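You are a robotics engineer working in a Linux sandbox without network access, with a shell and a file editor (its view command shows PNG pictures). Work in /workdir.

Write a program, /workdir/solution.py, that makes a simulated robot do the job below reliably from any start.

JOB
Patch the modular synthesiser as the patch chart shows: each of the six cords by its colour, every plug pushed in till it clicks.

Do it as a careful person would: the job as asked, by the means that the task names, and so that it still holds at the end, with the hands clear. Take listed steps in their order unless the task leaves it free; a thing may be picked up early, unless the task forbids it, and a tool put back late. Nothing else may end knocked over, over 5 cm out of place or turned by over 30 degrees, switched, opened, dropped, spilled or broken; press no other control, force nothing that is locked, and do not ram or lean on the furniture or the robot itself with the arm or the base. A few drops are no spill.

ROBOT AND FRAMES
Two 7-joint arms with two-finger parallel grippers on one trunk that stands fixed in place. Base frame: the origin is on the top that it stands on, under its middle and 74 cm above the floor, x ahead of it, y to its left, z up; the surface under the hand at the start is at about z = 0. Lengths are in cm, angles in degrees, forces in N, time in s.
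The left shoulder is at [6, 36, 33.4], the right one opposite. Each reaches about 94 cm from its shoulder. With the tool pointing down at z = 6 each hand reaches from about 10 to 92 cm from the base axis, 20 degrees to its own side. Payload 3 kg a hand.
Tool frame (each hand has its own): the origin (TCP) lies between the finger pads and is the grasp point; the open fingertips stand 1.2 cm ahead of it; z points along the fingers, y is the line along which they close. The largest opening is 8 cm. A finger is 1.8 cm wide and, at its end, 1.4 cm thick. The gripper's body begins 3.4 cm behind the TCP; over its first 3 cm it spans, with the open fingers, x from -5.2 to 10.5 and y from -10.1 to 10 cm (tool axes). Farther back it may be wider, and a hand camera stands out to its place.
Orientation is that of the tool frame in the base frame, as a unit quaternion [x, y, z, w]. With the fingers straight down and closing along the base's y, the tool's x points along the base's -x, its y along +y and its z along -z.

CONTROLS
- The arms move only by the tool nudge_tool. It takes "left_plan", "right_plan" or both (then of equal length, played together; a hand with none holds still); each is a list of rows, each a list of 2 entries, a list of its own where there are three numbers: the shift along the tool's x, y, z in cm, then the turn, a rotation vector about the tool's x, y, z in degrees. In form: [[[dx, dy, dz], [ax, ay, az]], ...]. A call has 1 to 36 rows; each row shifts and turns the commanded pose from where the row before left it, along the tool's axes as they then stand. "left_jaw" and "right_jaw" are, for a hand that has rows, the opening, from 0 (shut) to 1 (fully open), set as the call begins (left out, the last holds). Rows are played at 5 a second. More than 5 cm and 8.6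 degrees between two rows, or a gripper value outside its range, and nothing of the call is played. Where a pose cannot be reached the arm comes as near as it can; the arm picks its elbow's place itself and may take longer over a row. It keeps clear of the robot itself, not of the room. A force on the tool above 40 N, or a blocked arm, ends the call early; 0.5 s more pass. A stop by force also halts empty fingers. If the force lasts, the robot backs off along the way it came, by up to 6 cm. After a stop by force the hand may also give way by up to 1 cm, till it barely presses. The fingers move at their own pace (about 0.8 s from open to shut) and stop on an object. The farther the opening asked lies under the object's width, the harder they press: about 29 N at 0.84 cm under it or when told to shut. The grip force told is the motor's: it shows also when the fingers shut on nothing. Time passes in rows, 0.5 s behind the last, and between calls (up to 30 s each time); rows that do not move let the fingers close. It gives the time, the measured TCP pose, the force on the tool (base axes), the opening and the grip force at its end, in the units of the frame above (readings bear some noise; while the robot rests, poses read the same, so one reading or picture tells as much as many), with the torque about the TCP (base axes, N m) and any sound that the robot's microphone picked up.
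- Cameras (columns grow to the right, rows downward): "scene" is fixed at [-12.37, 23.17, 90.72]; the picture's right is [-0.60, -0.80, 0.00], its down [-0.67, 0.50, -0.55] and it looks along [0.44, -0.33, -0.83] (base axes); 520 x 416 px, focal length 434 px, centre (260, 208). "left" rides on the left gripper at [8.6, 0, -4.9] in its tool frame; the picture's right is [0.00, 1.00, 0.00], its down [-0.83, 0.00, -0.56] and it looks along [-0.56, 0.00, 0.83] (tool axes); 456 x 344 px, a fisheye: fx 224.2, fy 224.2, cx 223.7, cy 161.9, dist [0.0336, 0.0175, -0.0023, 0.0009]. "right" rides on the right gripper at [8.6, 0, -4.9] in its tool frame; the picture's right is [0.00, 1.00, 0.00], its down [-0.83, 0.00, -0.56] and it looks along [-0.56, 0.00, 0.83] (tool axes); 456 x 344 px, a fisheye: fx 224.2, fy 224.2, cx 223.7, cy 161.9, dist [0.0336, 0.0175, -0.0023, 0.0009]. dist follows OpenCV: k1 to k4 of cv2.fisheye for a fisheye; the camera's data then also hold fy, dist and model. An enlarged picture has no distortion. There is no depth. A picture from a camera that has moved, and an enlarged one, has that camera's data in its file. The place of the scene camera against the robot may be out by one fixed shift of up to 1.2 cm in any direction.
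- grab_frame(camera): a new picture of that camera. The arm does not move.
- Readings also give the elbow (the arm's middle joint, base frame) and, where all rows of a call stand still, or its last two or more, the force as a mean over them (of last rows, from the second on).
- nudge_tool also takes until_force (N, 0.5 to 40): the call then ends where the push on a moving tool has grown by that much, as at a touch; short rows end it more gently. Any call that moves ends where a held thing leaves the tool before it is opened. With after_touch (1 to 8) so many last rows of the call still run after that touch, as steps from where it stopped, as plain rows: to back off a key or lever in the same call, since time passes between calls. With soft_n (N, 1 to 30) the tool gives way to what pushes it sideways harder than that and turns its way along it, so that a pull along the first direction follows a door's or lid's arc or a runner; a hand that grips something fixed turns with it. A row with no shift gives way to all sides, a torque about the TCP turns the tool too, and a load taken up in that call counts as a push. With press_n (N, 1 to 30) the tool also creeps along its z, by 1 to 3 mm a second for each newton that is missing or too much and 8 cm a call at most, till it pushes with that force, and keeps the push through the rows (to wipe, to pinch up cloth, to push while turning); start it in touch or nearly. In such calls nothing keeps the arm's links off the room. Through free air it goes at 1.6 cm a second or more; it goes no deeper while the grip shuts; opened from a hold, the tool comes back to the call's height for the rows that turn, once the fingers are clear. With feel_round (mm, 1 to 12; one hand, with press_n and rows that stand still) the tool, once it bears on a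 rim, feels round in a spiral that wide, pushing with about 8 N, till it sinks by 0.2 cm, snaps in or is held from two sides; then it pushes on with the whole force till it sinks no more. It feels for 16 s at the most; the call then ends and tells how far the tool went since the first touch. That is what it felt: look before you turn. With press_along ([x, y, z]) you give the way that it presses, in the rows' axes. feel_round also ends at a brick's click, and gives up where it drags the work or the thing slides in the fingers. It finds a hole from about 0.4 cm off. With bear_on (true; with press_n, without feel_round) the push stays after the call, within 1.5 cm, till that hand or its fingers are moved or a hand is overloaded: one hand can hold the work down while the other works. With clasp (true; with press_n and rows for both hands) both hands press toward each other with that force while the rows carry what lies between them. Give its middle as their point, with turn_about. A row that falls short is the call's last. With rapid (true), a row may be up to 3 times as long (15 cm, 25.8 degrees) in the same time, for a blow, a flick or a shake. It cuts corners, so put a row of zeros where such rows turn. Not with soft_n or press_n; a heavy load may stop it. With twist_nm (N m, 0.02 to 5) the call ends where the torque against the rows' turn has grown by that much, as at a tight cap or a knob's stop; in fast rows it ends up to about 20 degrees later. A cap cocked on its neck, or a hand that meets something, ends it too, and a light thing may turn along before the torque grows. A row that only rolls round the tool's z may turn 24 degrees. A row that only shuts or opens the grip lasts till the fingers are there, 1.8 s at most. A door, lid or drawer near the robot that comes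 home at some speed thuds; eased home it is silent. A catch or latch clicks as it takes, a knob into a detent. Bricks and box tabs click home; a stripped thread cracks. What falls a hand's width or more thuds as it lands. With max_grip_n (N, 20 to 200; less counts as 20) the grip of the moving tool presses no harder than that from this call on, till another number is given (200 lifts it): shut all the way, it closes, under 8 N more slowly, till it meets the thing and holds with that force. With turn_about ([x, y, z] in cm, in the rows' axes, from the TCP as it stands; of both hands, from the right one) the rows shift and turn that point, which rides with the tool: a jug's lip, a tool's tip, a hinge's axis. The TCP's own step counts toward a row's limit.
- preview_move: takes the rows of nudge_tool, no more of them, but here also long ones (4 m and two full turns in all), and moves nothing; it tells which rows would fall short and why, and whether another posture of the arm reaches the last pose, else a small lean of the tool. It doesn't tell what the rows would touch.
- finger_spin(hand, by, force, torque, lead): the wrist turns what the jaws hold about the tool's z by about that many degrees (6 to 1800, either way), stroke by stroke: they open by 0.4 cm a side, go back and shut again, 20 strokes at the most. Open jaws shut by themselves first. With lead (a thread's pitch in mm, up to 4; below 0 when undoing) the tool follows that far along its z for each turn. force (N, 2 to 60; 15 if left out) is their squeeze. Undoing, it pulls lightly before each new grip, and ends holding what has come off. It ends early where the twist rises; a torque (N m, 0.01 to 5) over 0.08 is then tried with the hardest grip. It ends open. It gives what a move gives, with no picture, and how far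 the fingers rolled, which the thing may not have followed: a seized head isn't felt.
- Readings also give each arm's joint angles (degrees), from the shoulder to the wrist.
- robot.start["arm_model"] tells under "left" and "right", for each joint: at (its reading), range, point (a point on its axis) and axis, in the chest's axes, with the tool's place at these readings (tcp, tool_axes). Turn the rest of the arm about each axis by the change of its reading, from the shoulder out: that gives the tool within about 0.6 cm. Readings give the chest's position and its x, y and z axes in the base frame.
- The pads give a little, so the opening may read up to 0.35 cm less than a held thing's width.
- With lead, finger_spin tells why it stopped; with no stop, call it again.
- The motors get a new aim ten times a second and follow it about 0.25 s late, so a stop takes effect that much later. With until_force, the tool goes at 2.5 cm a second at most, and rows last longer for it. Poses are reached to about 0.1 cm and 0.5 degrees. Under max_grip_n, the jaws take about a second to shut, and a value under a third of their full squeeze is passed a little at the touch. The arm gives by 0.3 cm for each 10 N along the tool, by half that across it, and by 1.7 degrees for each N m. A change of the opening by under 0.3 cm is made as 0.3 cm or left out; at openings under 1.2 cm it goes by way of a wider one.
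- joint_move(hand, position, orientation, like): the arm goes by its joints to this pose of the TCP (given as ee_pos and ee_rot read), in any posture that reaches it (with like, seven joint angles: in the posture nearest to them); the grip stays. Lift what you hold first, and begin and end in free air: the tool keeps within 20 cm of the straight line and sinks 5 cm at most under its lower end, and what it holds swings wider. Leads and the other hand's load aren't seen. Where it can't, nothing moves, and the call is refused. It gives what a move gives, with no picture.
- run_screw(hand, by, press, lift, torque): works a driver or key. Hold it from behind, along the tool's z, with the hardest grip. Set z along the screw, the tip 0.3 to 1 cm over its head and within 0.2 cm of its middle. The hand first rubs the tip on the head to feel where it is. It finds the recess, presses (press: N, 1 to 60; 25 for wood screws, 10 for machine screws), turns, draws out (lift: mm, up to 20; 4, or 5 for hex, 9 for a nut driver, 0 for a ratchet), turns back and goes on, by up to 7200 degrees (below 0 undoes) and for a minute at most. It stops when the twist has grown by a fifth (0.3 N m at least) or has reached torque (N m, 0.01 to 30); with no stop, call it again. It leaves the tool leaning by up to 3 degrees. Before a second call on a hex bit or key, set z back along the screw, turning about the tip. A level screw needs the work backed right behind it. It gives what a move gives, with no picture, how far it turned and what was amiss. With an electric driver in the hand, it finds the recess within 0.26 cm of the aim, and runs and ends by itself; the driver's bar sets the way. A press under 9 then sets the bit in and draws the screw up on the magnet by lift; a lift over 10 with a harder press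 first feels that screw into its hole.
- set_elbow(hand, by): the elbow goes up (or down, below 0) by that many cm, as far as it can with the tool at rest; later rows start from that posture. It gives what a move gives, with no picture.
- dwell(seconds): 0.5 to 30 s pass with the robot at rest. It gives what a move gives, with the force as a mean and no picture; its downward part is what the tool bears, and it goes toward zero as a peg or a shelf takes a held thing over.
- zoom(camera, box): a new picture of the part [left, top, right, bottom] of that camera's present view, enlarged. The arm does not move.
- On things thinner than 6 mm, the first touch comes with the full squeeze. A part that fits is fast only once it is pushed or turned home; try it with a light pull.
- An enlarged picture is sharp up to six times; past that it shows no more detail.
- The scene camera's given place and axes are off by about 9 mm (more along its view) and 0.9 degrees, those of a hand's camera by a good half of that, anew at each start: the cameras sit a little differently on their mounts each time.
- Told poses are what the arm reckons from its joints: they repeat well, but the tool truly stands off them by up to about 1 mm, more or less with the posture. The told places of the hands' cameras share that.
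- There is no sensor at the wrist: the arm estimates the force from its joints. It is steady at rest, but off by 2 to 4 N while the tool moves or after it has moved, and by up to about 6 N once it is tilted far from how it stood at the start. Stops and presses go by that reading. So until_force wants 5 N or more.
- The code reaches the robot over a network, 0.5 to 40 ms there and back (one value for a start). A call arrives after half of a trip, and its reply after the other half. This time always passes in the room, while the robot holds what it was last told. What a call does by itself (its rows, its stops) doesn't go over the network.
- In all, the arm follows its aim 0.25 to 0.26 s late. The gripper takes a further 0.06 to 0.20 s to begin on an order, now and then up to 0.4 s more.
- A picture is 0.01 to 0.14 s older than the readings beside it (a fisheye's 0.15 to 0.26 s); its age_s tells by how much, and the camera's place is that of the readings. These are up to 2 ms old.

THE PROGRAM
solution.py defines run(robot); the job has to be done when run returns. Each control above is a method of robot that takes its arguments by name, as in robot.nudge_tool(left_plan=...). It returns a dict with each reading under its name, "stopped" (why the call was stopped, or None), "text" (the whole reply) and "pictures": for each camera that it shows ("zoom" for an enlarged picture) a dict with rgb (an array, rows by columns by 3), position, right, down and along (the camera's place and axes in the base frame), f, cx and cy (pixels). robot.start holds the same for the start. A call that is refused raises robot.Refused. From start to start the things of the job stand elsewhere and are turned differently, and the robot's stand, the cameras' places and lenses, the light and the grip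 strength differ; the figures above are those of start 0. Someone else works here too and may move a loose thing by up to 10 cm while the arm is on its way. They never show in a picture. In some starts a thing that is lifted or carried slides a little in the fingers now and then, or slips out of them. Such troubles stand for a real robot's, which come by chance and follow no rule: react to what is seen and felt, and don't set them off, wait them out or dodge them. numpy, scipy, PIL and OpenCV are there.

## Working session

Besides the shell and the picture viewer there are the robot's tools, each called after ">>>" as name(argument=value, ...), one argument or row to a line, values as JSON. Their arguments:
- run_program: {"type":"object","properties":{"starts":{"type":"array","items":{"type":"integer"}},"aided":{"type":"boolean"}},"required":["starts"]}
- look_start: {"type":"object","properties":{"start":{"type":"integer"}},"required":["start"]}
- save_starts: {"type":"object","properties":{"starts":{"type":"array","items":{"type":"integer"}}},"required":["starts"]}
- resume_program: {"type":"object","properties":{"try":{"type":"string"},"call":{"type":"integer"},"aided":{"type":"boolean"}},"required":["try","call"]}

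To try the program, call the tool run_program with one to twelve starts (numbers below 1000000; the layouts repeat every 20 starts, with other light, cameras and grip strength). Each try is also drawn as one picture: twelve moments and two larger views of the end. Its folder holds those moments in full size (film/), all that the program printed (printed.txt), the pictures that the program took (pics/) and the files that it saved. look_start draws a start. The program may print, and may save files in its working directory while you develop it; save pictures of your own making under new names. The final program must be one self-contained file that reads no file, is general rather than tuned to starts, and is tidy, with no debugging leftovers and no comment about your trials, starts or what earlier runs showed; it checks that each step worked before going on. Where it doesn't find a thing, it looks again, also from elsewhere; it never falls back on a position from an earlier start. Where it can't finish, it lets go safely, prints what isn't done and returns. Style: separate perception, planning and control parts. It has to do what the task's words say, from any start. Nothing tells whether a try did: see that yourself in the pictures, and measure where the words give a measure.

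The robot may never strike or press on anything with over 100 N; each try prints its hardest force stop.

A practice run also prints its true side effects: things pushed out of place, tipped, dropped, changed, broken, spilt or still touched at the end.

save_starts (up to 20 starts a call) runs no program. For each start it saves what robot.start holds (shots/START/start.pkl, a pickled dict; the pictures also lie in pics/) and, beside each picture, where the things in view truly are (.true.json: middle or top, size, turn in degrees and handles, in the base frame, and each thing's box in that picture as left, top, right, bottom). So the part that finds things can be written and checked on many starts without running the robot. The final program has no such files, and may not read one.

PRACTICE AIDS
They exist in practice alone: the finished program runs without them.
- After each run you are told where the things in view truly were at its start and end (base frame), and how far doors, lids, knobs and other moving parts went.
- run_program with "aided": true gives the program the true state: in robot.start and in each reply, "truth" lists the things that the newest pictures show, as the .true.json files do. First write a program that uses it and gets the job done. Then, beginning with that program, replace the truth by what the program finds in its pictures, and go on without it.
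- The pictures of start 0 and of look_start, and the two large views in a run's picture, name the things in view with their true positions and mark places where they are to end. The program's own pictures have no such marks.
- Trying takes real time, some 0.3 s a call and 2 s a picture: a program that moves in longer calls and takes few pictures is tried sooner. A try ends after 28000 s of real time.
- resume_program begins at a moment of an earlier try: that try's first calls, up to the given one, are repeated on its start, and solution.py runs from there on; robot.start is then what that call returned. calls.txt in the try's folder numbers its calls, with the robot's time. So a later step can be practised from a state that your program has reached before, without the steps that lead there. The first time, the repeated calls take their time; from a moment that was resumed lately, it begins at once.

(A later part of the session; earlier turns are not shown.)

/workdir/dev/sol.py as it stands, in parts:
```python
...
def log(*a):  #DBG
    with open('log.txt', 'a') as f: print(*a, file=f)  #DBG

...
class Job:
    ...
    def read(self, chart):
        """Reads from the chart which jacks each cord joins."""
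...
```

View /workdir/tmp/a.png

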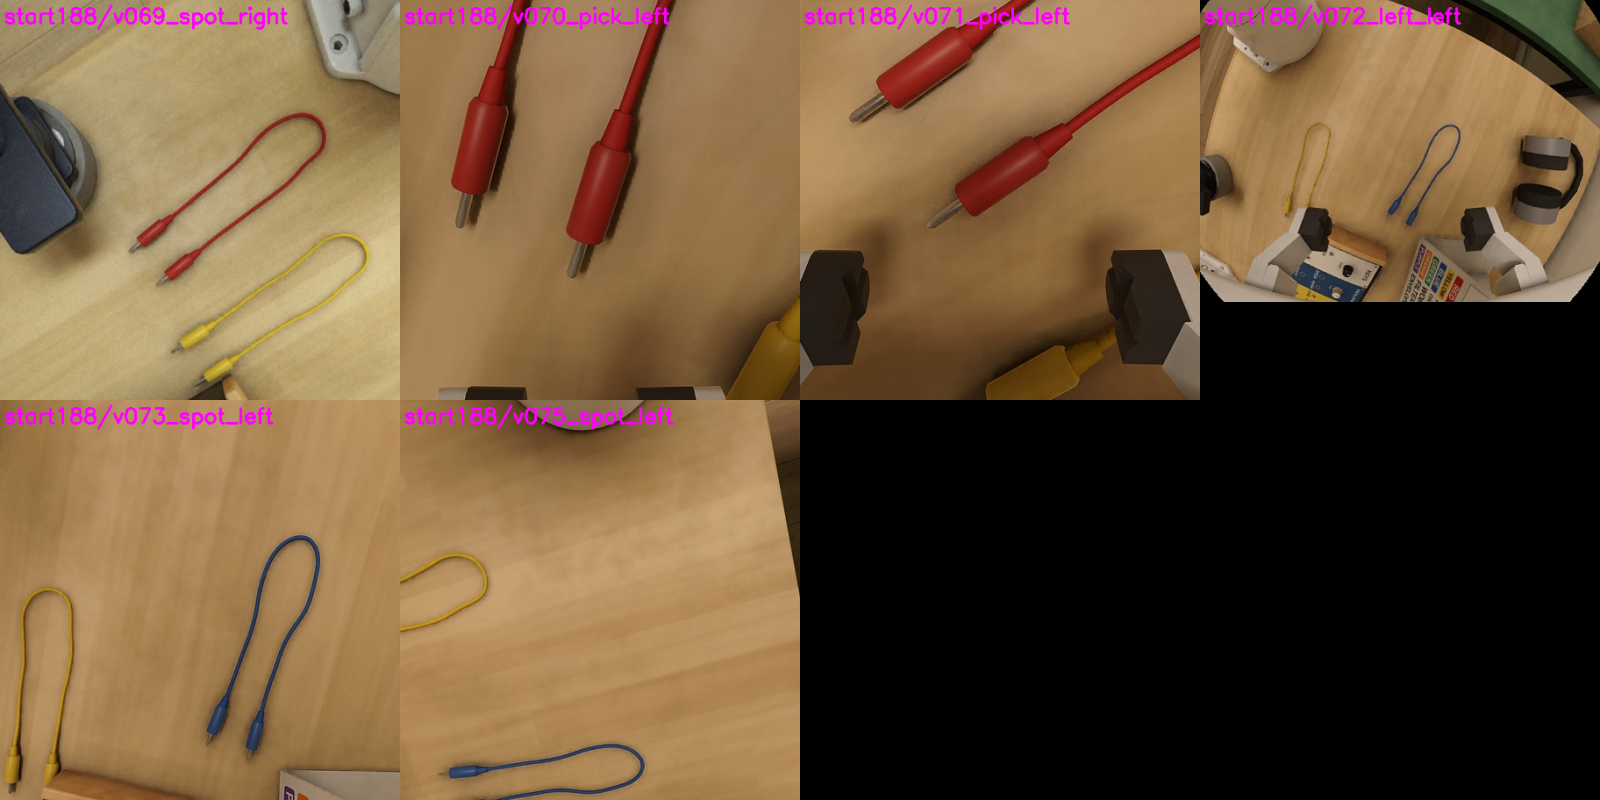

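```bash
cd /workdir; cat dev/src/30_plan.py | sed -n 1,674p
```

```text
# ======================================================================================
# Planning
# ======================================================================================


def hand_spheres(opening):
    """Spheres (x, y, z, radius) that cover the gripper, in the tool frame; the camera comes last."""
    fingers = [(0, side * (opening / 2 + out), z, radius) for side in (-1, 1)
               for out, z, radius in ((0.65, 0.25, 0.95), (1.0, -1.2, 1.1), (1.5, -2.6, 1.3))]
    palm = [(0, y, -5.5, 2.4) for y in np.linspace(-8.4, 8.4, 7)] + [(0, y, -8.0, 3.4) for y in (-7, -3.5, 0, 3.5, 7)]
    flange = [(0, 0, z, 5.2) for z in (-13, -18, -23)]
    return np.array(fingers + palm + flange + [(-3.5, 0, -7.3, 2.6), (5.0, 0, -8.0, 1.8), (8.6, 0, -5.2, 2.5)])


HAND_SPHERES = len(hand_spheres(0))
GRIPPER, UPPER_ARM = np.arange(HAND_SPHERES), HAND_SPHERES + np.arange(3)
WRIST, HOUSING = HAND_SPHERES + np.arange(6, 9), HAND_SPHERES + np.arange(9, 11)
BELOW_ELBOW = np.r_[GRIPPER, HAND_SPHERES + np.arange(3, 9)]
PARKED = {"left": np.array([-15.0, -45, 0, 115, 0, 105, 0]), "right": np.array([15.0, -45, 0, 115, 0, 105, 0])}
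SWIVELS = ((0, 0.0), (80, 1.0), (-80, 1.0))
FENCE_AHEAD, FENCE_ASIDE, FENCE_LEAST, ROOM_BEHIND = 76.0, 64.0, 51.0, 35.0
AIM_ABOVE = 12.0
LOOP_HEIGHT = 10.5


class Arm:
    """Kinematics and bulk of one arm."""

    def __init__(self, model, chest, rng):
        self.rest = np.array(model["at"])
        self.low, self.high = np.array(model["range"]).T
        self.points = np.array(model["point"]) + chest
        self.axes = unit(np.array(model["axis"], float))
        self.cross = np.array([np.cross(np.eye(3), axis) for axis in self.axes])
        self.tool = frame(np.array(model["tcp"]) + chest, model["tool_axes"][2], model["tool_axes"][0])
        self.shoulder, upper, elbow, wrist = self.points[1:5]
        crook = wrist + self.axes[4] * ((elbow - wrist) @ self.axes[4])
        self.bulk = [(2, self.shoulder + t * (upper - self.shoulder), 8.5) for t in (0.1, 0.45, 0.8)]
        self.bulk += [(3, elbow, 9.0), (3, crook, 7.5)]
        self.bulk += [(4, crook + t * (wrist - crook), r) for t, r in ((0.25, 7), (0.5, 7.5), (0.75, 9), (1, 9))]
        self.bulk += [(0, self.shoulder + side * self.axes[1], 9.5) for side in (-11, 11)]
        self.stock = rng.uniform([-130, -65, -90, 30, -125, -10, -195], [130, 65, 90, 165, 125, 160, 105], (40000, 7))
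        self.stock[:, [2, 4]] *= rng.uniform(0.2, 1, (len(self.stock), 1))
        self.index = cKDTree(self.features(self.forward(self.stock)[0]))

    @staticmethod
    def features(poses):
        return np.concatenate([origin(poses) / 18, poses[:, :3, 2], 0.6 * poses[:, :3, 0]], 1)

    def forward(self, joints):
        """Tool poses, and the motion of each link since the model's posture."""
        angles = np.radians(joints - self.rest)[..., None, None]
        steps = np.tile(np.eye(4), (len(joints), 7, 1, 1))
        steps[..., :3, :3] += np.sin(angles) * self.cross + (1 - np.cos(angles)) * (self.cross @ self.cross)
        steps[..., :3, 3] = self.points - (steps[..., :3, :3] @ self.points[..., None])[..., 0]
        for k in range(1, 7):
            steps[:, k] = steps[:, k - 1] @ steps[:, k]
        return steps[:, 6] @ self.tool, steps

    def seeds(self, poses, count):
        """Stock postures whose tool stands near each pose."""
        return self.stock[self.index.query(self.features(poses), count)[1]]

    def solve(self, poses, joints, rounds, swivel=0.0):
        """Damped inverse kinematics that shuns the limits and tends to a swivel of the elbow; tells which poses are reached."""
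        for left in range(rounds, -1, -1):
            tool, links = self.forward(joints)
            twist = np.radians(rotation_vector(poses[:, :3, :3] @ np.swapaxes(tool[:, :3, :3], 1, 2)))
            error = np.concatenate([(origin(poses) - origin(tool)) / 30, twist], 1)
            if not left:
                return joints, length(error) < 0.004
            axes = (links[..., :3, :3] @ self.axes[..., None])[..., 0]
            points = (links[..., :3, :3] @ self.points[..., None])[..., 0] + origin(links)
            across = np.concatenate([np.cross(axes, origin(tool)[:, None] - points) / 30, axes], 2)
            jacobian = np.swapaxes(across, 1, 2)
            wish = np.maximum(self.low + 25 - joints, 0) - np.maximum(joints - self.high + 25, 0)
            wish[:, 2] += 0.1 * (swivel - joints[:, 2])
            wish = np.radians(wish)[..., None] * (left > 3)
            step = wish + across @ np.linalg.solve(jacobian @ across + 1e-3 * np.eye(6), error[..., None] - jacobian @ wish)
            step = np.degrees(step[..., 0])
            step /= np.maximum(1, np.abs(step).max(1, keepdims=True) / 25)
            joints = np.clip(joints + step, self.low, self.high)

    def margin(self, joints):
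        return (np.minimum(joints - self.low, self.high - joints) * [1, 1, 1, 1.5, 1, 1, 1]).min(-1)

    def spheres(self, joints, opening):
        """Centres and radii of spheres round the gripper, the links from the shoulder out, and the shoulder's housing."""
        tool, links = self.forward(joints)
        hand = hand_spheres(opening)
        bulk = np.stack([carry(links[:, link], centre) for link, centre, _ in self.bulk], 1)
        return np.concatenate([carry(tool, hand[:, :3]), bulk], 1), np.r_[hand[:, 3], [r for *_, r in self.bulk]]


class World:
    """What the arms must not touch, as named boxes with rounded edges."""

    def __init__(self, arms):
        self.boxes = {}
        self.put("table", shift(30, 0, -50), (200, 200, 50))
        self.put("post", shift(z=60), (0, 0, 60), 6.5)
        self.put("post clamp", shift(z=6), (2, 0, 3), 5.5)
        for hand, arm in arms.items():
            x, y, z = arm.shoulder
            self.put(f"{hand} foot", shift(x - 4, y), (4, 0, 6), 9)
            self.put(f"{hand} column", shift(x, y, z / 2), (0, 0, z / 2), 10)
        self.put("fence ahead", shift(x=FENCE_AHEAD + 50), (50, 200, 200))

    def put(self, name, pose, half, rounding=0.0):
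        self.boxes[name] = (inverse(pose), np.array(half, float), rounding)

    def fence(self, left, right):
        """Keeps the arms between two upright planes."""
        self.put("fence left", shift(y=left + 50), (200, 50, 200))
        self.put("fence right", shift(y=right - 50), (200, 50, 200))

    def drop(self, prefix):
        self.boxes = {name: box for name, box in self.boxes.items() if not name.startswith(prefix)}

    def distance(self, points, without=()):
        """Signed distance from each point to the nearest box whose name starts with none of `without`."""
        flat = np.ascontiguousarray(points.reshape(-1, 3).T)
        least = np.full(flat.shape[1], np.inf)
        for name, (back, half, rounding) in self.boxes.items():
            if not name.startswith(tuple(without)):
                over = np.abs(back[:3, :3] @ flat + back[:3, 3:]) - half[:, None]
                outside = np.sqrt((np.maximum(over, 0) ** 2).sum(0))
                least = np.minimum(least, outside + np.minimum(over.max(0), 0) - rounding)
        return least.reshape(points.shape[:-1])


def sphere_gaps(first, second):
    """Gaps between all pairs of two batches of spheres."""
    (a, a_radii), (b, b_radii) = first, second
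    squares = (a ** 2).sum(-1)[:, :, None] + (b ** 2).sum(-1)[:, None] - 2 * a @ np.swapaxes(b, 1, 2)
    return np.sqrt(np.maximum(squares, 0)) - a_radii[:, None] - b_radii


class Chain:
    """Poses that a hand passes on straight lines, the arm's postures there, and how awkward they are."""

    def __init__(self, hand, poses, joints, costs, choice=None):
        self.choice = int(np.argmin(costs)) if choice is None else choice
        self.hand, self.cost = hand, costs[self.choice]
        self.poses, self.joints = np.stack(np.broadcast_arrays(*poses))[:, self.choice], joints[:, self.choice]


class Motion:
    """Finds postures and collision-free ways for one arm at a time."""

    def __init__(self, start):
        self.rng = np.random.default_rng(0)
        chest = np.array(start["chest position"])
        self.arms = {hand: Arm(start["arm_model"][hand], chest, self.rng) for hand in HANDS}
        self.world = World(self.arms)
        self.shunned = {hand: [] for hand in HANDS}

    def gaps(self, hand, joints, opening, other=None, without=()):
        """For each posture, the arm's gaps to the world, to itself and to the other arm (`other` tells how both stand);
        then, less strictly kept, from the wrist to the shoulder and from the hand down to where cords may loop."""
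        centres, radii = self.arms[hand].spheres(joints, opening)
        gripper, wrist, upper_arm, housing = ((centres[:, part], radii[part]) for part in (GRIPPER, WRIST, UPPER_ARM, HOUSING))
        gaps = [self.world.distance(centres[:, BELOW_ELBOW], without) - radii[BELOW_ELBOW],
                self.world.distance(centres[:, UPPER_ARM], (hand,)) - radii[UPPER_ARM],
                sphere_gaps(gripper, upper_arm),
                np.full(len(joints), 99.0) if other is None else
                sphere_gaps((centres, radii), self.arms[OTHER[hand]].spheres(other[OTHER[hand]][None], 8)) - 1.5,
                sphere_gaps(wrist, housing) + 4,
                centres[:, GRIPPER, 2] - radii[GRIPPER] - LOOP_HEIGHT]
        return np.stack([gap.reshape(len(joints), -1).min(1) for gap in gaps], 1)

    def clearance(self, hand, joints, opening, other):
        return self.gaps(hand, joints, opening, other)[:, :4].min(1)

    def fits(self, poses, opening, without=(), slack=0.0):
        """Whether there is room for the gripper at the poses."""
        spheres = hand_spheres(opening)
        return (self.world.distance(carry(poses, spheres[:, :3]), without) > spheres[:, 3] - slack).all(-1)

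    def widest(self, pose):
        """How wide there is room to open the gripper at a pose."""
        return next((opening for opening in (7.0, 5.5, 4.0) if self.fits(pose, opening, ("table",), -0.3)), PICK_OPENING)

    def ways_out(self, caught):
        """For a hand caught in a cord: ways back to where it is slack, and on to each side with the fingertips leading."""
        low = lifted(caught, np.clip(LOOP_HEIGHT, caught[2, 3] - 2.5, caught[2, 3]))
        ways = [[low]]
        for x, y in ((1, 0), (-1, 0), (0, 1), (0, -1)) if low[2, 3] >= LOOP_HEIGHT else ():
            aside = lifted(low @ shift(9 * x, 9 * y) @ spin((-25 * y, 25 * x, 0)), low[2, 3] + 2)
            if all(self.fits(between(low, aside, share), PICK_OPENING) for share in (0.3, 0.6, 1)):
                ways.append([low, aside])
        return ways

    def stage(self, hand, poses, opening, now=None, other=None, without=(), tries=3, swivel=0.0, wrist=None):
        """Postures for chains of poses, poses[step][choice], that follow one another on straight lines.

        Returns joints[step][choice] and a cost for each choice, infinite where it can't be done.
        `wrist` is an angle of the last joint from which it is not to turn so far that it winds up a cord.
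        """
        arm, poses = self.arms[hand], np.stack(np.broadcast_arrays(*poses))
        steps, count = poses.shape[:2]
        best, costs = np.zeros((steps, count, 7)), np.full(count, np.inf)
        free = np.flatnonzero(self.fits(poses, opening, without).all(0))
        if not len(free):
            return best, costs
        joints = arm.seeds(poses[0, free], tries + 1)
        if now is not None:
            joints[:, -1] = now
        choice, joints = np.repeat(free, tries + 1), joints.reshape(-1, 7)
        chain, cost = np.zeros((0, len(choice), 7)), np.zeros(len(choice))
        for step in range(steps):
            before = joints
            joints, reached = arm.solve(poses[step, choice], before, 12 if step else 24, swivel)
            gaps = self.gaps(hand, joints, opening, other, without)
            margin, gap = arm.margin(joints), gaps[:, :4].min(1)
            cost += (squared(22 - margin, 8) + squared(abs(joints[:, 2]), 70)) / steps
            cost += np.maximum(1.5 - gap, 0) / steps + squared(3 - gaps[:, 4], 2.5)
            cost += sum(1.5 * (length(joints - posture) < 30) for posture in self.shunned[hand])
            if step:
                reached &= np.abs(joints - before)[:, :6].max(1) < 60
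            else:
                cost += 0 if now is None else length(joints - now) / 150
                cost += 0 if wrist is None else squared(abs(joints[:, 6] - wrist) - 110, 45)
            good = reached & (margin > 7) & (gap > 0)
            chain = np.concatenate([chain, joints[None]])[:, good]
            choice, joints, cost = choice[good], joints[good], cost[good]
            if not len(choice):
                return best, costs
        for k in np.argsort(-cost):
            best[:, choice[k]], costs[choice[k]] = chain[:, k], cost[k]
        return best, costs

    def best(self, hand, poses, price, opening, now=None, without=(), wrist=None):
        """The cheapest of several chains, with the other arm parked; the elbow swings out only where that helps."""
        chains = []
        for swivel, cost in SWIVELS:
            joints, costs = self.stage(hand, poses, opening, now, PARKED, without, swivel=swivel, wrist=wrist)
            chains.append(Chain(hand, poses, joints, costs + price + cost))
            if chains[0].cost < np.min(price) + 3:
                break
        return min(chains, key=lambda chain: chain.cost)

    def route(self, hand, start, goal, opening, other, rule=None):
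        """Postures to pass through by joint moves, or None; `rule` tells for tool poses whether the load allows them."""
        arm = self.arms[hand]
        ends = np.array([start, goal])
        tools = arm.forward(ends)[0]
        room = self.gaps(hand, ends, opening, other) - 0.3

        def allowed(joints):
            wanted = np.minimum(2.5, (room + length(joints[:, None] - ends)[..., None] / 25).min(1))
            good = (self.gaps(hand, joints, opening, other) > wanted).all(1)
            return good if rule is None else good & rule(arm.forward(joints)[0])

        def passable(a, b):
            share = np.linspace(0, 1, int(np.abs(b - a).max() / 2.5) + 4)[:, None]
            joints = a + share * (b - a)
            path = origin(arm.forward(joints)[0])
            straight = length(path - path[0] - share * (path[-1] - path[0])).max() < 17
            return straight and path[:, 2].min() > min(path[0, 2], path[-1, 2]) - 3.5 and allowed(joints[1:-1]).all()

        if passable(start, goal):
            return [goal]
        share = self.rng.uniform(0, 1, (500, 1))
        share[:160] = share[:160].round()
        blends = start + share * (goal - start)
        places = arm.forward(blends)[0]
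        places[:, :3, 3] = origin(tools[0]) + share * (origin(tools[1]) - origin(tools[0]))
        places[:, :3, 3] += (self.rng.normal(0, 10, (500, 3)) + [0, 0, 8]) * self.rng.uniform(0.2, 1.6, (500, 1))
        vias, reached = arm.solve(places, blends, 12)
< truncated lines 273-467 >
... """Down into a jack, with the side where the cord leaves the fingers turned about the given way and not so far
        from its anchor that it would be taut; or with the fingers astride a cord that runs that way."""
        tools = self.panel @ at(JACKS[jack]) @ turn("z", np.arange(0, 360, 10)) @ DOWNWARD @ TAKE
        tops, off = lifted(tools, OVER_PLUGS), angle_between(-tools[:, :3, 0], cord_way)
        price = squared(75 - abs(off - 90), 20) if astride else squared(off - 25, 75)
        for other in set(seated) - {jack}:
            x, y, _ = carry(inverse(tools), self.mouth(other)).T
            price += 1.5 * ((x > 0) & (x < 6) & (abs(y) < 1.6)) + squared(4.2 - np.hypot(2 * x, y), 0.8)
        poses = [tops, shift(z=AIM_HEIGHT) @ tools, tools]
        if anchor is not None:
            away = angle_between(-tools[:, :3, 0], (anchor - self.mouth(jack)) * [1, 1, 0])
            price += squared(length(origin(tops) - anchor) + 11 * (away / 180) ** 2 - 25, 1.5)
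            poses.insert(0, slackened(tops, anchor))
        wrist = None if astride else TAKING_WRIST
        return self.motion.best(hand, poses, price, LOOSE_OPENING, None, ("synth", f"plug {jack}"), wrist)

    def pickers(self, jacks, seated, anchor, limit):
        """The hands whose partner can put a plug into one of the jacks, within a limit if either can, and at what cost."""
        costs = {OTHER[hand]: min(self.insertion(hand, jack, self.panel[:3, 0], seated, anchor).cost for jack in jacks)
                 for hand in HANDS}
        return {hand: cost for hand, cost in costs.items() if cost < max(limit, min(costs.values()) + 1)}

    def handover(self, pick, hold, insertion, anchor, landing):
        """The giver's chain (lay the cord, offer, draw back) and the taker's (look twice, line up, take, roll both ways)."""
        motion, giver, taker, count = self.motion, pick.hand, insertion.hand, 300
        if landing is None:
            places = anchor + motion.rng.uniform([-11, -12, 12], [7, 12, 17], (count, 3))
            price = squared(length(places - anchor) - 16, 3)
        else:
            places = carry(landing, motion.rng.uniform([20, -6, -22], [26, 6, -13], (count, 3)))
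            price = squared(length(places - origin(landing)) - 27, 3)
        outward = np.sign(motion.arms[giver].shoulder[1]) * 90
        azimuth, tilt, roll = motion.rng.uniform([outward - 90, 52, -25], [outward + 90, 88, 25], (count, 3)).T
        level = at(places) @ turn("z", azimuth) @ turn("y", 180 - tilt) @ turn("z", 180)
        give, take = level @ turn("z", roll) @ hold, level @ TAKE
        offers = [give, give @ shift(3, 0, -8)]
        wait = take @ shift(3, 0, -6)
        takes = [wait @ turn("z", -ROLL), wait @ turn("z", ROLL), take @ shift(z=-3), take,
                 take @ turn("z", -ROLL), take @ turn("z", ROLL)]
        if landing is not None:
            offers[:0] = letting_down(at(origin(landing) - carry(level, (0, 0, -7))) @ give, give)
        now = pick.joints[-1]
        offer_joints, costs = motion.stage(giver, offers, 3, now, tries=2, wrist=now[6] if landing is None else None)
        costs += price + squared(abs(roll), 30)
        kept = np.argsort(costs)[:100]
        offers, takes = [poses[kept] for poses in offers], [poses[kept] for poses in takes]
        take_joints, take_costs = motion.stage(taker, takes, TAKE_OPENING, insertion.joints[0], tries=2)
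        offer_joints, costs = offer_joints[:, kept], costs[kept] + take_costs
        for offer, take in ((-2, 0), (-2, 1), (-2, 3), (-1, 4), (-1, 5)):
            gaps = sphere_gaps(motion.arms[giver].spheres(offer_joints[offer], 3),
                               motion.arms[taker].spheres(take_joints[take], 3))
            gaps[:, :HAND_SPHERES, :HAND_SPHERES] = np.inf
            costs += np.where(gaps.min((1, 2)) < 1.5, np.inf, squared(5 - gaps.min((1, 2)), 3))
        for hand, chain in ((giver, offer_joints), (taker, take_joints)):
            for joints in chain:
                costs[motion.clearance(hand, joints, 3, PARKED) < 1] = np.inf
        for _ in range(4):
            offer, take = Chain(giver, offers, offer_joints, costs), Chain(taker, takes, take_joints, costs)
            if np.isinf(offer.cost) or (
                    self.joined(pick, -1, offer, leash(origin(pick.poses[-1]), anchor))
                    and self.joined(take, 3, insertion, leash_to_jack(origin(take.poses[3]), anchor, landing))):
                return offer, take
            log('     no route')  #DBG
            costs[offer.choice] = np.inf
        offer.cost = np.inf
        return offer, take

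    def relaying(self, offer, miss):
        """The giver's chain again, with the cord let down elsewhere to make up for where its end came to lie."""
        share = np.array([0.8, 0.55, 0.3])
        poses = letting_down(at(-share[:, None] * miss * [1, 1, 0]) @ offer.poses[0], offer.poses[-2]) + list(offer.poses[-2:])
        chain = self.motion.best(offer.hand, poses, 3 * (0.8 - share) * length(miss), 3, offer.joints[0])
        return chain if np.isfinite(chain.cost) else offer

    def resting(self, plugs, pickers, scene, scatter):
        """For places where a plug might lie, give or take a scatter, how hard it would be to pick up."""
        room = self.world.distance(carry(plugs, [(0, 0, -4), (0, 0, 0), (0, 0, 4)]), ("table",)).min(1)
        costs, free = np.where(room > 3, squared(5 + scatter - room, 3), np.inf), room > 3
        costs += squared(4 + scatter - nearest(origin(plugs), scene.litter), 2.6)
        costs += squared(11 - nearest(origin(plugs), scene.loops), 5)
        costs += sum(2.0 * (length(origin(plugs) - place) < 5) for place in scene.failures)
        others = scene.blobs[nearest(scene.blobs, origin(scene.seen.blobs)) > 0]
        for side, back in ((0, 0), (1.2, 0.8), (-1.2, 0.8), (0, 1.8)):
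            places = plugs[free] @ shift(0, side * scatter, -back * scatter) @ turn("x", -8 * side * scatter)
            least = np.full(len(places), 8.0)
            for hand in pickers:
                for hold, price in GIVES:
                    hard = least > price + 0.5
                    tools = places[hard] @ hold
                    poses = [tools, lifted(tools @ shift(z=-HOVER), OVER_PLUGS)]
                    picks = self.motion.stage(hand, poses, PICK_OPENING, None, PARKED, ("table",), 1)[1]
                    least[hard] = np.minimum(least[hard], picks + price)
            costs[free] += 0.4 * least + 0.15 * crowding(places @ GIVE, scene._replace(blobs=others))
        return costs

    def will_do(self, end, plan, scene, leeway):
        """Whether a cord's loose end, where it has come to lie, will be about as easy to take as the plan had it."""
        pickers = self.pickers(set(scene.jacks) - {plan.jack}, scene.seated, self.anchor(plan.jack), EASY)
        found, planned = self.resting(np.array([end, plan.landing]), pickers, scene, 1)
        reach = length((origin(end) - self.mouth(plan.jack))[:2])
        log('   will do?', round(found, 1), round(planned, 1), 'reach', round(reach, 1))  #DBG
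        return found + squared(reach - 29, 1.5) < max(planned, 1) + 3 + leeway

    def short(self, landing):
        """The miss to assume for a loose end that is not to be seen: it has caught on the case."""
        x, y, z = carry(inverse(self.panel), origin(landing))
        return 5 * unit(carry(self.panel, (*np.clip((x, y), np.negative(CASE_HALF), CASE_HALF), z)) - origin(landing))

    def landings(self, scene, limit):
        """Triples of cost, first jack and a place where the cord's other plug may wait; the best first."""
        options = []
        for first, second in (scene.jacks, scene.jacks[::-1]):
            angle, reach = grid(np.arange(0, 360, 10), (18.0, 21.0, 24.0, 27.0))
            plugs = at(self.mouth(first) * [1, 1, 0]) @ turn("z", angle) @ shift(reach, 0, BARREL_RADIUS) @ LYING
            pickers = self.pickers([second], scene.seated, self.anchor(first), limit)
            costs = self.resting(plugs, pickers, scene, 3) + squared(reach - 24, 3)
            options += [(cost + min(pickers.values()), first, plug) for cost, plug in zip(costs, plugs) if pickers and cost < 18]
        return sorted(options, key=lambda option: option[0])

    def transfer(self, scene, limit):
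        """The best way to get one of the lying plugs into one of the open jacks; None if there is none."""
        plans, landings = [], None
        grasps = [(Grasp(plug, hold), price) for plug in scene.seen.plugs for hold, price in GIVES]
        for giver in self.pickers(scene.jacks, scene.seated, scene.anchor, limit) if grasps else ():
            pick, grasp = min(((self.pick(giver, grasp, scene, price), grasp) for grasp, price in grasps),
                              key=lambda pair: pair[0].cost)
            log('   plan', giver, 'pick', round(pick.cost, 1), 'crowd', crowding((grasp.thing @ grasp.hold)[None], scene)[0].round(1), 'lean', rotation_vector(inverse(GIVE) @ grasp.hold)[1].round(), 'limit', limit)  #DBG
            if pick.cost > limit:
                continue
            if landings is None:
                landings = self.landings(scene, limit) if scene.anchor is None else [(0, scene.jacks[0], None)] * 3
            tried = 0
            for cost, jack, landing in landings:
                if tried == 8 or any(plan.cost < cost + pick.cost + 4 for plan in plans):
                    break
                cord_way = self.panel[:3, 0] if landing is None else landing[:3, 2]
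                insertion = self.insertion(OTHER[giver], jack, cord_way, scene.seated, scene.anchor)
                if np.isfinite(insertion.cost):
                    offer, take = self.handover(pick, grasp.hold, insertion, scene.anchor, landing)
                    log('     try', jack, 'landing', round(cost, 1), '' if landing is None else origin(landing)[:2], 'insertion', round(insertion.cost, 1), 'handover', round(offer.cost, 1), origin(take.poses[3]), take.poses[3][:3, 2])  #DBG
                    tried, cost = tried + 1, cost + pick.cost + insertion.cost + offer.cost
                    plans.append(Transfer(cost, grasp, pick, offer, take, jack, insertion, landing))
        return min((plan for plan in plans if np.isfinite(plan.cost)), key=lambda plan: plan.cost, default=None)

    def staging(self, hand, grasp, now, scene, limit, kept=120):
        """A chain that lays a held cord out at one of so many places where its plug is easiest to take."""
        rng, count = self.motion.rng, 700
        if scene.anchor is None:
            x, y, way = rng.uniform([8, -70, 0], [52, 70, 360], (count, 3)).T
            plugs = shift(x, y, BARREL_RADIUS) @ turn("z", way) @ LYING
            cord = carry(plugs, np.linspace((0, 0, -4), (0, 0, -24), 9))
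            room = np.minimum(self.world.distance(cord, ("table",)), cord[..., 0] - self.panel[0, 3] + ROOM_BEHIND).min(1)
            price = squared(7.5 - room, 3) if grasp.part == "cord" else squared(6 - room, 4)
            price += squared(3 - nearest(cord, scene.litter).min(1), 2.5)
            plugs, price = plugs[room > 1], price[room > 1]
        else:
            angle, reach, way = rng.uniform([0, 14, -50], [360, 26, 50], (count // 2, 3)).T
            plugs = at(scene.anchor * [1, 1, 0]) @ turn("z", angle) @ shift(reach, 0, BARREL_RADIUS) @ turn("z", way) @ LYING
            price = squared(abs(way), 50)
        pickers = self.pickers(scene.jacks, scene.seated, scene.anchor, limit)
        price = price + self.resting(plugs, pickers, scene, 3 if grasp.part == "cord" else 1)
        plugs, price = plugs[np.argsort(price)[:kept]], np.sort(price)[:kept]
        if grasp.part == "cord":
            # The two ends hang from either side of the fingers; laid down crosswise, they come to lie apart.
            plugs, price = np.repeat(plugs, 2, 0), np.repeat(price, 2)
            hold = turn("x", np.resize((90, -90), len(plugs)) + rng.uniform(-30, 30, len(plugs))) @ shift(x=1.5) @ GIVE
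            over, down = plugs @ hold, plugs @ shift(z=-0.8 * grasp.drop) @ hold
        else:
            hold = inverse(squared_up(inverse(grasp.hold)))
            over, down = plugs @ shift(z=-22) @ hold, plugs @ hold
        low, top = shift(z=4) @ down, lifted(down, OVER_PLUGS)
        poses = letting_down(over, low, grasp.drop) if scene.anchor is None else [slackened(top, scene.anchor), top]
        wrist = None if scene.anchor is None else now[6]
        return self.motion.best(hand, poses + [low, down], price, PICK_OPENING, now, ("table",), wrist)

    def restaging(self, scene, limit):
        """A grasp on a plug or the cord, its pick and a better way to lay it out; None if there is none."""
        options = [(grasp, price + extra) for plug in scene.seen.plugs
                   for part, middle, extra in (("barrel", -1.0, 0), ("barrel", -2.0, 0), ("sleeve", -3.75, 0.8))
                   for grasp, price in loose_grasps(plug, part, middle)]
        for piece in scene.seen.pieces if scene.anchor is None else ():
            ends = origin(scene.seen.blobs) - origin(piece) if len(scene.seen.blobs) else 9 * piece[None, :3, 2]
            end = ends[length(ends).argmin()]
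            midway = length(end) / 15 + 3 * (1 - abs(unit(end) @ piece[:3, 2]))
            options += [(grasp, price + 1.5 + midway)
                        for grasp, price in loose_grasps(piece, "cord", drop=max(FULL_DROP + 1 - length(end), 20))]
        if not options:
            return None
        grasps, price = zip(*options)
        tools = np.array([grasp.thing @ grasp.hold for grasp in grasps])
        price = price + crowding(tools, scene, [grasp.opening for grasp in grasps], [grasp.part == "cord" for grasp in grasps])
        poses = [tools @ shift(z=-HOVER), tools]
        efforts = [[self.motion.stage(hand, poses, PICK_OPENING, None, PARKED, ("table",), 2, swivel)[1] + cost
                    for swivel, cost in SWIVELS] for hand in HANDS]
        costs = (price + np.min(efforts, 1)).ravel()
        tried = dict.fromkeys(HANDS, 0)
        for k in np.argsort(costs)[:min(40, np.isfinite(costs).sum())]:
            hand, grasp = HANDS[k // len(grasps)], grasps[k % len(grasps)]
            if tried[hand] == 4:
                continue
            pick = self.pick(hand, grasp, scene)
            if pick.cost < limit:
                tried[hand] += 1
                staging = self.staging(hand, grasp, pick.joints[-1], scene, limit)
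                log('   restage', hand, grasp.part + str(round(np.degrees(np.arcsin(abs(grasp.hold[2, 1]))))), round(grasp.drop), origin(grasp.thing)[:2], pick.poses[2][:3, 2], 'costs', round(costs[k], 1), round(pick.cost, 1), round(staging.cost, 1), origin(staging.poses[0])[:2], origin(staging.poses[-1])[:2], limit)  #DBG
                if staging.cost < limit + 4 and self.joined(pick, -1, staging, leash(origin(pick.poses[-1]), scene.anchor)):
                    return grasp, pick, staging
        return None
```

```bash
cd /workdir; sed -n 273,467p dev/src/30_plan.py
```

```text
        vias = np.concatenate([vias[reached], blends + self.rng.normal(0, 20, blends.shape)])
        vias = vias[arm.margin(vias) > 7]
        nodes = np.concatenate([ends, vias[allowed(vias)][:260]]) if len(vias) else ends
        weights = length(nodes[:, None] - nodes) + 40
        checked = set()
        for _ in range(900):
            distances, previous = dijkstra(weights, indices=0, return_predecessors=True)
            if np.isinf(distances[1]):
                break
            path = [1]
            while path[0]:
                path.insert(0, previous[path[0]])
            for a, b in zip(path, path[1:]):
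                if (a, b) not in checked and not passable(nodes[a], nodes[b]):
                    weights[a, b] = weights[b, a] = np.inf
                    break
                checked.add((a, b))
            else:
                return list(nodes[path[1:]])
        return None

    def in_sight(self, eyes, points, joints):
        """Whether nothing known stands between eyes and points; `joints` holds the arms that may."""
        eyes, points = np.broadcast_arrays(eyes, points)
        span = length(points - eyes)[..., None, None]
        samples = points[..., None, :] + (eyes - points)[..., None, :] * (np.geomspace(2.5 / 60, 0.9, 14)[:, None])
        clear = (self.world.distance(samples, ("table", "unseen", "fence")) > 0).all(-1)
        way = (points - eyes)[..., None, :] / span
        for hand, posture in joints.items():
            centres, radii = self.arms[hand].spheres(posture[None], 8)
            offset = centres[0] - eyes[..., None, :]
            along = (offset * way).sum(-1)
            hit = (along > 0) & (along < span[..., 0]) & (length(offset) > radii)
            clear &= ~(hit & ((offset ** 2).sum(-1) - along ** 2 < radii ** 2)).any(-1)
        return clear

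    def viewpoint(self, hand, mount, target, distance, direction, spread, postures):
        """A posture from which the hand's camera sees a target from about that distance and direction."""
        direction = unit(np.asarray(direction, float))
        offsets = unit(direction + self.rng.normal(0, np.radians(spread) / 1.5, (90, 3)))
        eyes = target + offsets * distance
        poses = [frame(eyes, -offsets, self.rng.normal(size=eyes.shape)) @ turn("x", -AIM_ABOVE) @ inverse(mount)]
        joints, costs = self.stage(hand, poses, 8, postures[hand], postures, tries=2)
        costs += 2 * (np.degrees(length(offsets - direction)) / spread) ** 2
        costs[~self.in_sight(eyes, target, {OTHER[hand]: postures[OTHER[hand]]})] = np.inf
        costs[self.clearance(hand, joints[0], 8, postures) < 2.5] = np.inf
        return Chain(hand, poses, joints, costs)


# Where the tools stand in the frame of the plug that they hold: the giver upright or, at a cost, leaning a little;
# the taker lengthwise; and the taker when it lets a plug fall flat.
GIVE = frame((0.8, 0, 0.1), (-1, 0, 0), (0, 0, 1))
GIVES = ((GIVE, 0.0), (shift(-0.15, 0, -0.8) @ turn("y", -10) @ shift(0.4, 0, 0.8) @ GIVE, 1.0),
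         (shift(-0.42, 0, -0.7) @ turn("y", 8) @ shift(0.4, 0, 0.8) @ GIVE, 1.0))
TAKE = shift(z=-2.2)
SLANTING = shift(z=PIN_LENGTH) @ turn("y", -50) @ shift(z=-PIN_LENGTH) @ TAKE
TAIL = np.array([0, 0, -BARREL_LENGTH - SLEEVE_LENGTH])
PICK_OPENING, TAKE_OPENING, LOOSE_OPENING = 2.5, 4.5, 1.9
ROLL, TAKING_WRIST = 42.0, 40.0
FINGERTIP, FINGER_HALF_WIDTH = 1.2, 0.9
HOVER, AIM_HEIGHT, OVER_PLUGS, OUT_OF_LOOPS, FULL_DROP, HANGING = 7.0, 2.4, 16.0, 26.0, 35.0, 43.0
SLACK = 14.0
# Costs up to which a step is easy, and up to which it is still worth a try.
EASY, UTMOST = 4.0, 12.0

# `thing` is a lying plug or piece of cord, `hold` the tool's pose in its frame, `part` what the fingers close on,
# `opening` how wide they come down, and `drop` how far the cord will hang from them.
Grasp = namedtuple("Grasp", "thing hold part opening drop", defaults=("barrel", PICK_OPENING, FULL_DROP))
Transfer = namedtuple("Transfer", "cost grasp pick offer take jack insertion landing")
# What bears on one cord: what is seen of it, its open jacks and where its seated end is; all seated plugs;
# points on the other cords, on those of them that are plugged in and on all lying plugs; where it has gone wrong
# with this cord; and how the arms stand.
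Scene = namedtuple("Scene", "seen jacks anchor seated litter loops blobs failures postures")


def lifted(pose, height):
    """The same pose at another height."""
    return shift(z=height - pose[..., 2, 3]) @ pose


def levelled(plug, grasp):
    """A plug's pose as if it lay flat on the table, turned about the place where it is to be grasped."""
    along = min(carry(grasp.hold, (0, 0, 0.8))[2], -0.4)
    return frame(carry(plug, (0, 0, along)), plug[:3, 2] * [1, 1, 0], UP) @ shift(z=-along)


def slackened(poses, anchor):
    """The same poses, drawn level towards an anchor till a cord between them is sure to be slack."""
    offset = (anchor - origin(poses)) * [1, 1, 0]
    return at(unit(offset) * np.maximum(length(offset) - SLACK, 0)[..., None]) @ poses


def between(first, second, share):
    """A pose on the straight way from one pose to another."""
    change = inverse(first) @ second
    return first @ at(origin(change) * share) @ spin(rotation_vector(change) * share)


def nearest(points, others):
    """For each point, how far it is on the table to the nearest of the others."""
    return cKDTree(others[:, :2]).query(points[..., :2])[0] if len(others) else np.full(points.shape[:-1], 99.0)


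def squared_up(grip):
    """A plug's pose in the tool frame once the flat pads have closed on it."""
    return frame(origin(grip) * [1, 0, 1], grip[:3, 2] * [1, 0, 1], grip[:3, 0] * [1, 0, 1])


def loose_grasps(thing, part, middle=0.0, drop=FULL_DROP):
    """Pairs of a grasp and its cost: from both ends, leaning, and skew so that the jaws turn the thing as they close."""
    radius, depth = (CORD_RADIUS, CORD_RADIUS) if part == "cord" else (BARREL_RADIUS, BARREL_RADIUS - 0.15)
    way, skew, lean = grid((0, 180), (0, -30, 30, -55, 55), (0, -12, 16, 30, 42))
    corner = shift(FINGER_HALF_WIDTH * np.sign(lean), 0, -FINGERTIP)
    holds = shift(-depth, 0, middle) @ turn("x", way + skew) @ turn("y", lean - 90) @ corner
    openings = 1 + 2 * (radius + FINGER_HALF_WIDTH * abs(np.sin(np.radians(skew)))) / np.cos(np.radians(skew))
    return [(Grasp(thing, hold, part, max(opening, PICK_OPENING), drop), cost)
            for hold, opening, cost in zip(holds, openings, squared(abs(lean), 26) + abs(skew) / 25)]


def crowding(tools, scene, openings=PICK_OPENING, on_cord=False):
    """For each tool pose, the cost of setting the open hand down among other things, or where a grasp has failed before."""
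    openings, on_cord = np.reshape(openings, (-1, 1)), np.reshape(on_cord, (-1, 1))
    side, x, y = grid((-1, 1), (-0.5, 0.5), (0.35, 1.05))
    tips = origin(tools[:, None] @ shift(x, side * (y + openings / 2), FINGERTIP)).reshape(-1, 2, 4, 3)
    blobs, litter, own = (nearest(tips, points).min(-1) for points in (scene.blobs, scene.litter, origin(scene.seen.marks)))
    costs = (squared(0.95 - blobs, 0.12) + squared(1.7 - litter, 1.2) + on_cord * squared(0.85 - own, 0.2)).sum(1)
    body = carry(tools, [(0, y, -4) for y in range(-8, 9, 4)] + [(8, 0, -4)])
    costs += squared(5 - nearest(body, scene.loops).min(-1), 3.5)
    return np.minimum(costs, 10) + sum(4.0 * (length(origin(tools) - place) < 1.2) for place in scene.failures)


def ways_up(start, anchor):
    """Poses above a start at which a held cord hangs free, or else is slack towards its anchor; and their costs."""
    if anchor is None:
        x, y, z = grid((0, 10, 20, -8), (0, -12, 12, -24, 24), (HANGING, HANGING - 12))
        return shift(x, y) @ lifted(start, z), np.hypot(x, y) / 20 + (HANGING - z) / 6
    share, z = grid((0.2, 0.4, 0.6), (24, 18))
    return at((anchor - origin(start)) * [1, 1, 0] * share[:, None]) @ lifted(start, z), share + (24 - z) / 8


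def letting_down(over, end, drop=FULL_DROP):
    """The poses by which a hand lets a hanging cord touch down where it stands over it, and pays it out towards an end."""
    touch = lifted(over, drop + 1)
    return [lifted(over, HANGING), touch, between(touch, end, 0.5)]


def leash(start, anchor, slack=25.0):
    """A rule for the tool poses of a carrying hand: the cord hangs clear, or stays slack towards its anchor."""
    if anchor is None:
        return lambda tools: tools[:, 2, 3] > min(start[2], HANGING) - 5
    most = max(slack, length(start - anchor) + 1)
    return lambda tools: (length(origin(tools) - anchor) < most) & (tools[:, 2, 3] > OVER_PLUGS - 2)


def leash_to_jack(start, anchor, landing):
    """The same for the way from the handover to the jack."""
    return leash(start, anchor) if landing is None else leash(start, origin(landing), CORD_LENGTH + 1)


class Planner:
    """Works out how a plug gets from the table through both hands into its jack."""

    def __init__(self, motion, panel):
        self.motion, self.world, self.panel = motion, motion.world, panel

    def mouth(self, jack):
        return carry(self.panel, JACKS[jack])

    def anchor(self, jack):
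        """Where the cord leaves a plug that sits in the jack."""
        return self.mouth(jack) - TAIL

    def joined(self, first, end, second, rule):
        """Whether there is a way from a step of one chain to the start of the next."""
        return self.motion.route(first.hand, first.joints[end], second.joints[0], 2, PARKED, rule) is not None

    def pick(self, hand, grasp, scene, extra=0.0):
        """Down by way of a sidelong look to a grasp and up again, till the cord hangs free or else towards its anchor."""
        tool = grasp.thing @ grasp.hold
        tops, price = (np.repeat(values, 2, 0) for values in ways_up(tool, scene.anchor))
        hover = tool @ shift(z=-HOVER)
        look = hover @ turn("z", np.resize((-ROLL, ROLL), len(tops)))
        poses = [lifted(look, OVER_PLUGS), look, tool, hover] + [between(hover, tops, share) for share in (1 / 3, 2 / 3, 1)]
        price = price + extra + crowding(tool[None], scene, grasp.opening, grasp.part == "cord")
        return self.motion.best(hand, poses, price, grasp.opening, scene.postures[hand], ("table",))

    def hoisting(self, hand, start, now):
        """Up from where a hand stands, in the posture it has, till the cord that it holds hangs free."""
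        tops, price = ways_up(start, None)
        poses = [between(start, tops, share) for share in (0.1, 0.4, 0.7, 1)]
        joints, costs = self.motion.stage(hand, poses, PICK_OPENING, now, PARKED, tries=1, swivel=now[2])
        return Chain(hand, poses, joints, np.where(np.abs(joints[0] - now).max(1) < 40, costs + price, np.inf))

    def insertion(self, hand, jack, cord_way, seated, anchor=None, astride=False):
        """Down into a jack, with the side where the cord leaves the fingers turned about the given way and not so far
```

```bash
cd /workdir; cat dev/dl.py; cat dev/ed.py; grep -n "restage\|RESTAGE\|panel\|cal " runs/040_start188/log.txt | cut -c1-220 | head -30
```

```text
import sys;sys.path.insert(0,'/workdir/dev')
from sol import *
import sol,glob
from mont import mont
sol.log=print
def rec(f): return pickle.load(open(f,'rb'))
def lv(f):
    r=rec(f); v=View(r['picture'],r['pose']); v.rec=r; v.name=f.split('/')[-2][4:]+'/'+f.split('/')[-1][:-4]; return v
def lvs(pat): return [lv(f) for f in sorted(glob.glob('/workdir/runs/'+pat))]
def u8(a): return np.ascontiguousarray(np.nan_to_num(a).clip(0,255).astype(np.uint8)[...,::-1]) if a.ndim==3 else cv2.cvtColor(np.nan_to_num(a*255).clip(0,255).astype(np.uint8),cv2.COLOR_GRAY2BGR)
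def out(ims,cols,W=None):
    W=W or min(max(i.shape[1] for i in ims),1600//cols); H=max(int(i.shape[0]*min(1,W/i.shape[1])) for i in ims); mont(ims,'/workdir/tmp/a.png',cols,W,H)
def things(v):
    t=v.rec['truth']; return (t['things'] if isinstance(t,dict) else t) or []
def draw_fit(crop=None):
    (placed,pose),traces,good=fit_plug.last; k=0; ims=[]
    for v,(P,F,N,W) in zip(placed,traces):
        o=u8(v.rgb.astype(float)); px=v.project(carry(pose,P)); tip=v.project(carry(pose,[[0,0,1.2],[0,0,0]]))
        z=1
        if crop: 
            c=v.project(carry(pose,[0,0,-1.])); h=crop*v.focal[0]/length(origin(pose)-v.eye); z=200/h
            o=cv2.warpAffine(o,np.array([[z,0,200-z*c[0]],[0,z,200-z*c[1]]]),(400,400),flags=cv2.INTER_CUBIC); px,F,tip=[(a-c)*z+200 for a in (px,F,tip)]
        for a,b in zip(px,F):
            cv2.circle(o,tuple((a*8).astype(int)),10,(255,255,255),-1,cv2.LINE_AA,3); cv2.circle(o,tuple((b*8).astype(int)),8,(0,255,0) if good[k] else (255,0,255),-1,cv2.LINE_AA,3); k+=1
        cv2.circle(o,tuple((tip[0]*8).astype(int)),16,(0,0,255),-1,cv2.LINE_AA,3)
        ims.append(o)
    return ims
B,S,P,C,T=['/workdir/dev/src/'+x for x in ('10_base.py','20_see.py','30_plan.py','40_ctrl.py','50_task.py')]
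def sub(f,a,b,n=1):
    s=open(f).read(); assert a in s,(f,a); open(f,'w').write(s.replace(a,b) if n==0 else s.replace(a,b,n))
def cut(f,a,b,new):
    "replace from marker a up to (not including) marker b"
    s=open(f).read(); i=s.index(a); j=s.index(b,i+1) if b else len(s); open(f,'w').write(s[:i]+new+s[j:])
7:panel [ 34.08 -16.77   5.  ] 0.7 0.923871840189575
69:   restage right cord0 28 [ 19.09 -53.03] [-0.13  0.48 -0.87] costs 4.5 1.0 0.9 [ 37.24 -69.03] [ 40.99 -47.07] 6.0
70:RESTAGE green 55.1
276:   restage right barrel30 35 [ 24.6  -40.85] [-0.17  0.65 -0.74] costs 4.4 0.8 0.8 [ 46.59 -49.33] [ 32.5  -66.23] 6.0
277:RESTAGE orange 364.6
304:   restage right cord0 29 [ 19.51 -55.4 ] [ 0.4   0.54 -0.74] costs 4.8 0.7 0.6 [ 33.28 -67.8 ] [ 46.86 -49.01] 7.5
305:RESTAGE orange 393.6
495:   restage right cord0 30 [13.1  13.74] [-0.01  0.21 -0.98] costs 3.4 4.4 1.8 [ 31.34 -63.75] [ 46.97 -45.74] 6.0
496:   restage left barrel55 35 [14.18  4.47] [-0.44  0.23 -0.87] costs 3.5 1.3 2.0 [26.55 42.08] [35.74 22.09] 6.0
497:RESTAGE red 676.5
672:   restage right cord0 32 [19.96  9.72] [ 0. -0. -1.] costs 1.8 1.0 0.8 [ 34.56 -68.11] [ 47.05 -46.04] 6.0
673:RESTAGE yellow 865.6
870:   restage right sleeve0 35 [39.12 12.17] [-0.04 -0.27 -0.96] costs 1.2 0.7 1.1 [24.13 11.44] [37.29 29.07] 6.0
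871:RESTAGE blue 1168.2
1068:   restage right barrel0 35 [ 46.62 -35.63] [-0.13  0.16 -0.98] costs 0.9 1.3 1.8 [ 42.19 -43.79] [ 37.65 -65.31] 6.0
1069:RESTAGE purple 1473.4
```

```bash
cd /workdir; cat > dev/t45.py <<'E'
import re,glob,numpy as np,sys
rows=[]
for f in sorted(sum((glob.glob(f'/workdir/runs/{r}_start*/log.txt') for r in sys.argv[1:]),[])):
    L=open(f).read().split('\n'); panel=None; last=None
    for i,l in enumerate(L):
        if l.startswith('panel') and panel is None: panel=np.array(re.findall(r'-?[\d.]+',l)[:2],float)
        if l.strip().startswith('restage'):
            br=re.findall(r'\[([^\]]*)\]',l); last=(l.split()[1],l.split()[2],np.array(br[-2].split(),float),np.array(br[-1].split(),float))
        if l.startswith('RESTAGE') and last:
            hand,part,over,down=last
            d=over-down; n=np.linalg.norm(d)
            tail=over+(0 if part.startswith('cord') or n<18 else 7*d/n)
            e=[66-(tail[1]-panel[1]),66+(tail[1]-panel[1]),tail[0]+12]
            e2=[66-(down[1]-panel[1]),66+(down[1]-panel[1]),down[0]+12]
            rows.append((min(e),'LRB'[int(np.argmin(e))],min(e2),'LRB'[int(np.argmin(e2))],f.split('/')[-2],l.split()[1],part,round(n)))
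rows.sort()
print(len(rows))
for r in rows[:45]: print(round(r[0],1),r[1],round(r[2],1),*r[3:])
print('plug end'); 
for r in sorted(rows,key=lambda r:r[2])[:14]: print(round(r[0],1),r[1],round(r[2],1),*r[3:])
E
python3 dev/t45.py 026 027 032 040
```

```text
358
-0.3 R 28.2 R 026_start107 red barrel30 22
0.1 L 27.1 L 040_start153 red barrel55 22
0.5 L 28.0 L 032_start133 red barrel55 22
0.8 L 27.1 L 040_start188 red barrel55 22
0.8 L 29.8 L 027_start128 red barrel55 22
1.7 R 30.7 R 032_start134 green barrel0 22
2.8 L 30.7 L 027_start121 blue barrel30 22
3.3 L 28.2 L 026_start108 red barrel55 22
3.8 L 30.7 L 032_start137 red barrel55 22
4.5 L 29.2 L 026_start111 orange barrel30 22
4.5 L 30.2 L 026_start101 blue barrel0 22
5.0 L 29.9 L 040_start170 yellow barrel0 22
5.1 R 29.3 R 032_start134 green sleeve30 22
5.1 L 34.0 L 040_start153 blue barrel0 22
6.1 R 30.2 R 026_start114 green sleeve30 22
6.2 L 29.2 L 032_start138 blue barrel30 22
6.2 R 32.0 R 032_start134 yellow barrel0 22
6.9 L 31.9 L 026_start118 orange barrel0 22
6.9 L 34.5 L 026_start111 orange sleeve30 22
7.3 R 31.7 R 040_start174 yellow barrel0 22
7.3 R 30.5 R 026_start114 yellow barrel0 22
7.4 L 32.3 L 032_start138 orange sleeve0 22
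7.6 R 34.5 R 026_start114 yellow barrel0 22
7.7 R 30.9 R 032_start139 yellow barrel0 22
8.1 L 33.7 L 026_start111 blue barrel0 22
8.4 R 35.6 R 026_start107 green barrel0 22
9.6 L 33.0 L 032_start138 blue sleeve0 22
9.8 L 29.8 L 027_start130 blue barrel0 22
10.6 L 26.2 L 027_start122 blue cord0 25
11.7 R 19.5 R 032_start145 orange barrel0 22
12.0 L 29.2 L 027_start122 red cord0 23
12.3 R 19.6 R 040_start218 green cord0 19
12.7 R 31.4 R 026_start118 green cord0 19
12.9 R 31.3 R 040_start153 green cord0 19
13.2 R 29.6 R 026_start119 red cord30 17
13.4 L 36.5 L 026_start107 green cord0 25
13.4 R -2.8 B 032_start133 green cord0 26
13.4 R 29.2 R 027_start131 green cord30 18
13.5 R 33.7 R 040_start149 green cord0 20
13.5 R 31.0 R 026_start104 green cord0 18
13.6 R 35.7 R 026_start108 green cord0 22
13.7 R 32.5 R 040_start170 green cord0 19
13.7 R 35.7 R 040_start188 green cord0 22
13.8 R 32.3 R 027_start130 green cord0 19
13.8 R 32.5 R 040_start217 green cord0 19
plug end
13.4 R -2.8 B 032_start133 green cord0 26
14.5 R 9.1 R 032_start141 green cord0 19
18.9 L 10.3 L 032_start134 red cord0 18
18.3 R 10.3 R 032_start133 orange cord0 26
23.2 R 11.2 R 026_start108 purple cord30 27
37.5 B 11.9 L 032_start133 yellow barrel0 22
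24.7 R 11.9 R 027_start123 green cord0 19
34.7 L 12.0 L 032_start136 red cord0 23
18.5 R 12.1 R 032_start135 green cord0 19
20.9 R 12.5 R 026_start108 purple cord55 25
32.0 L 12.8 L 032_start145 green cord0 20
33.6 L 12.9 L 032_start139 green cord30 21
32.4 L 12.9 L 040_start185 green cord0 20
15.0 R 13.2 R 032_start133 orange cord0 22
```

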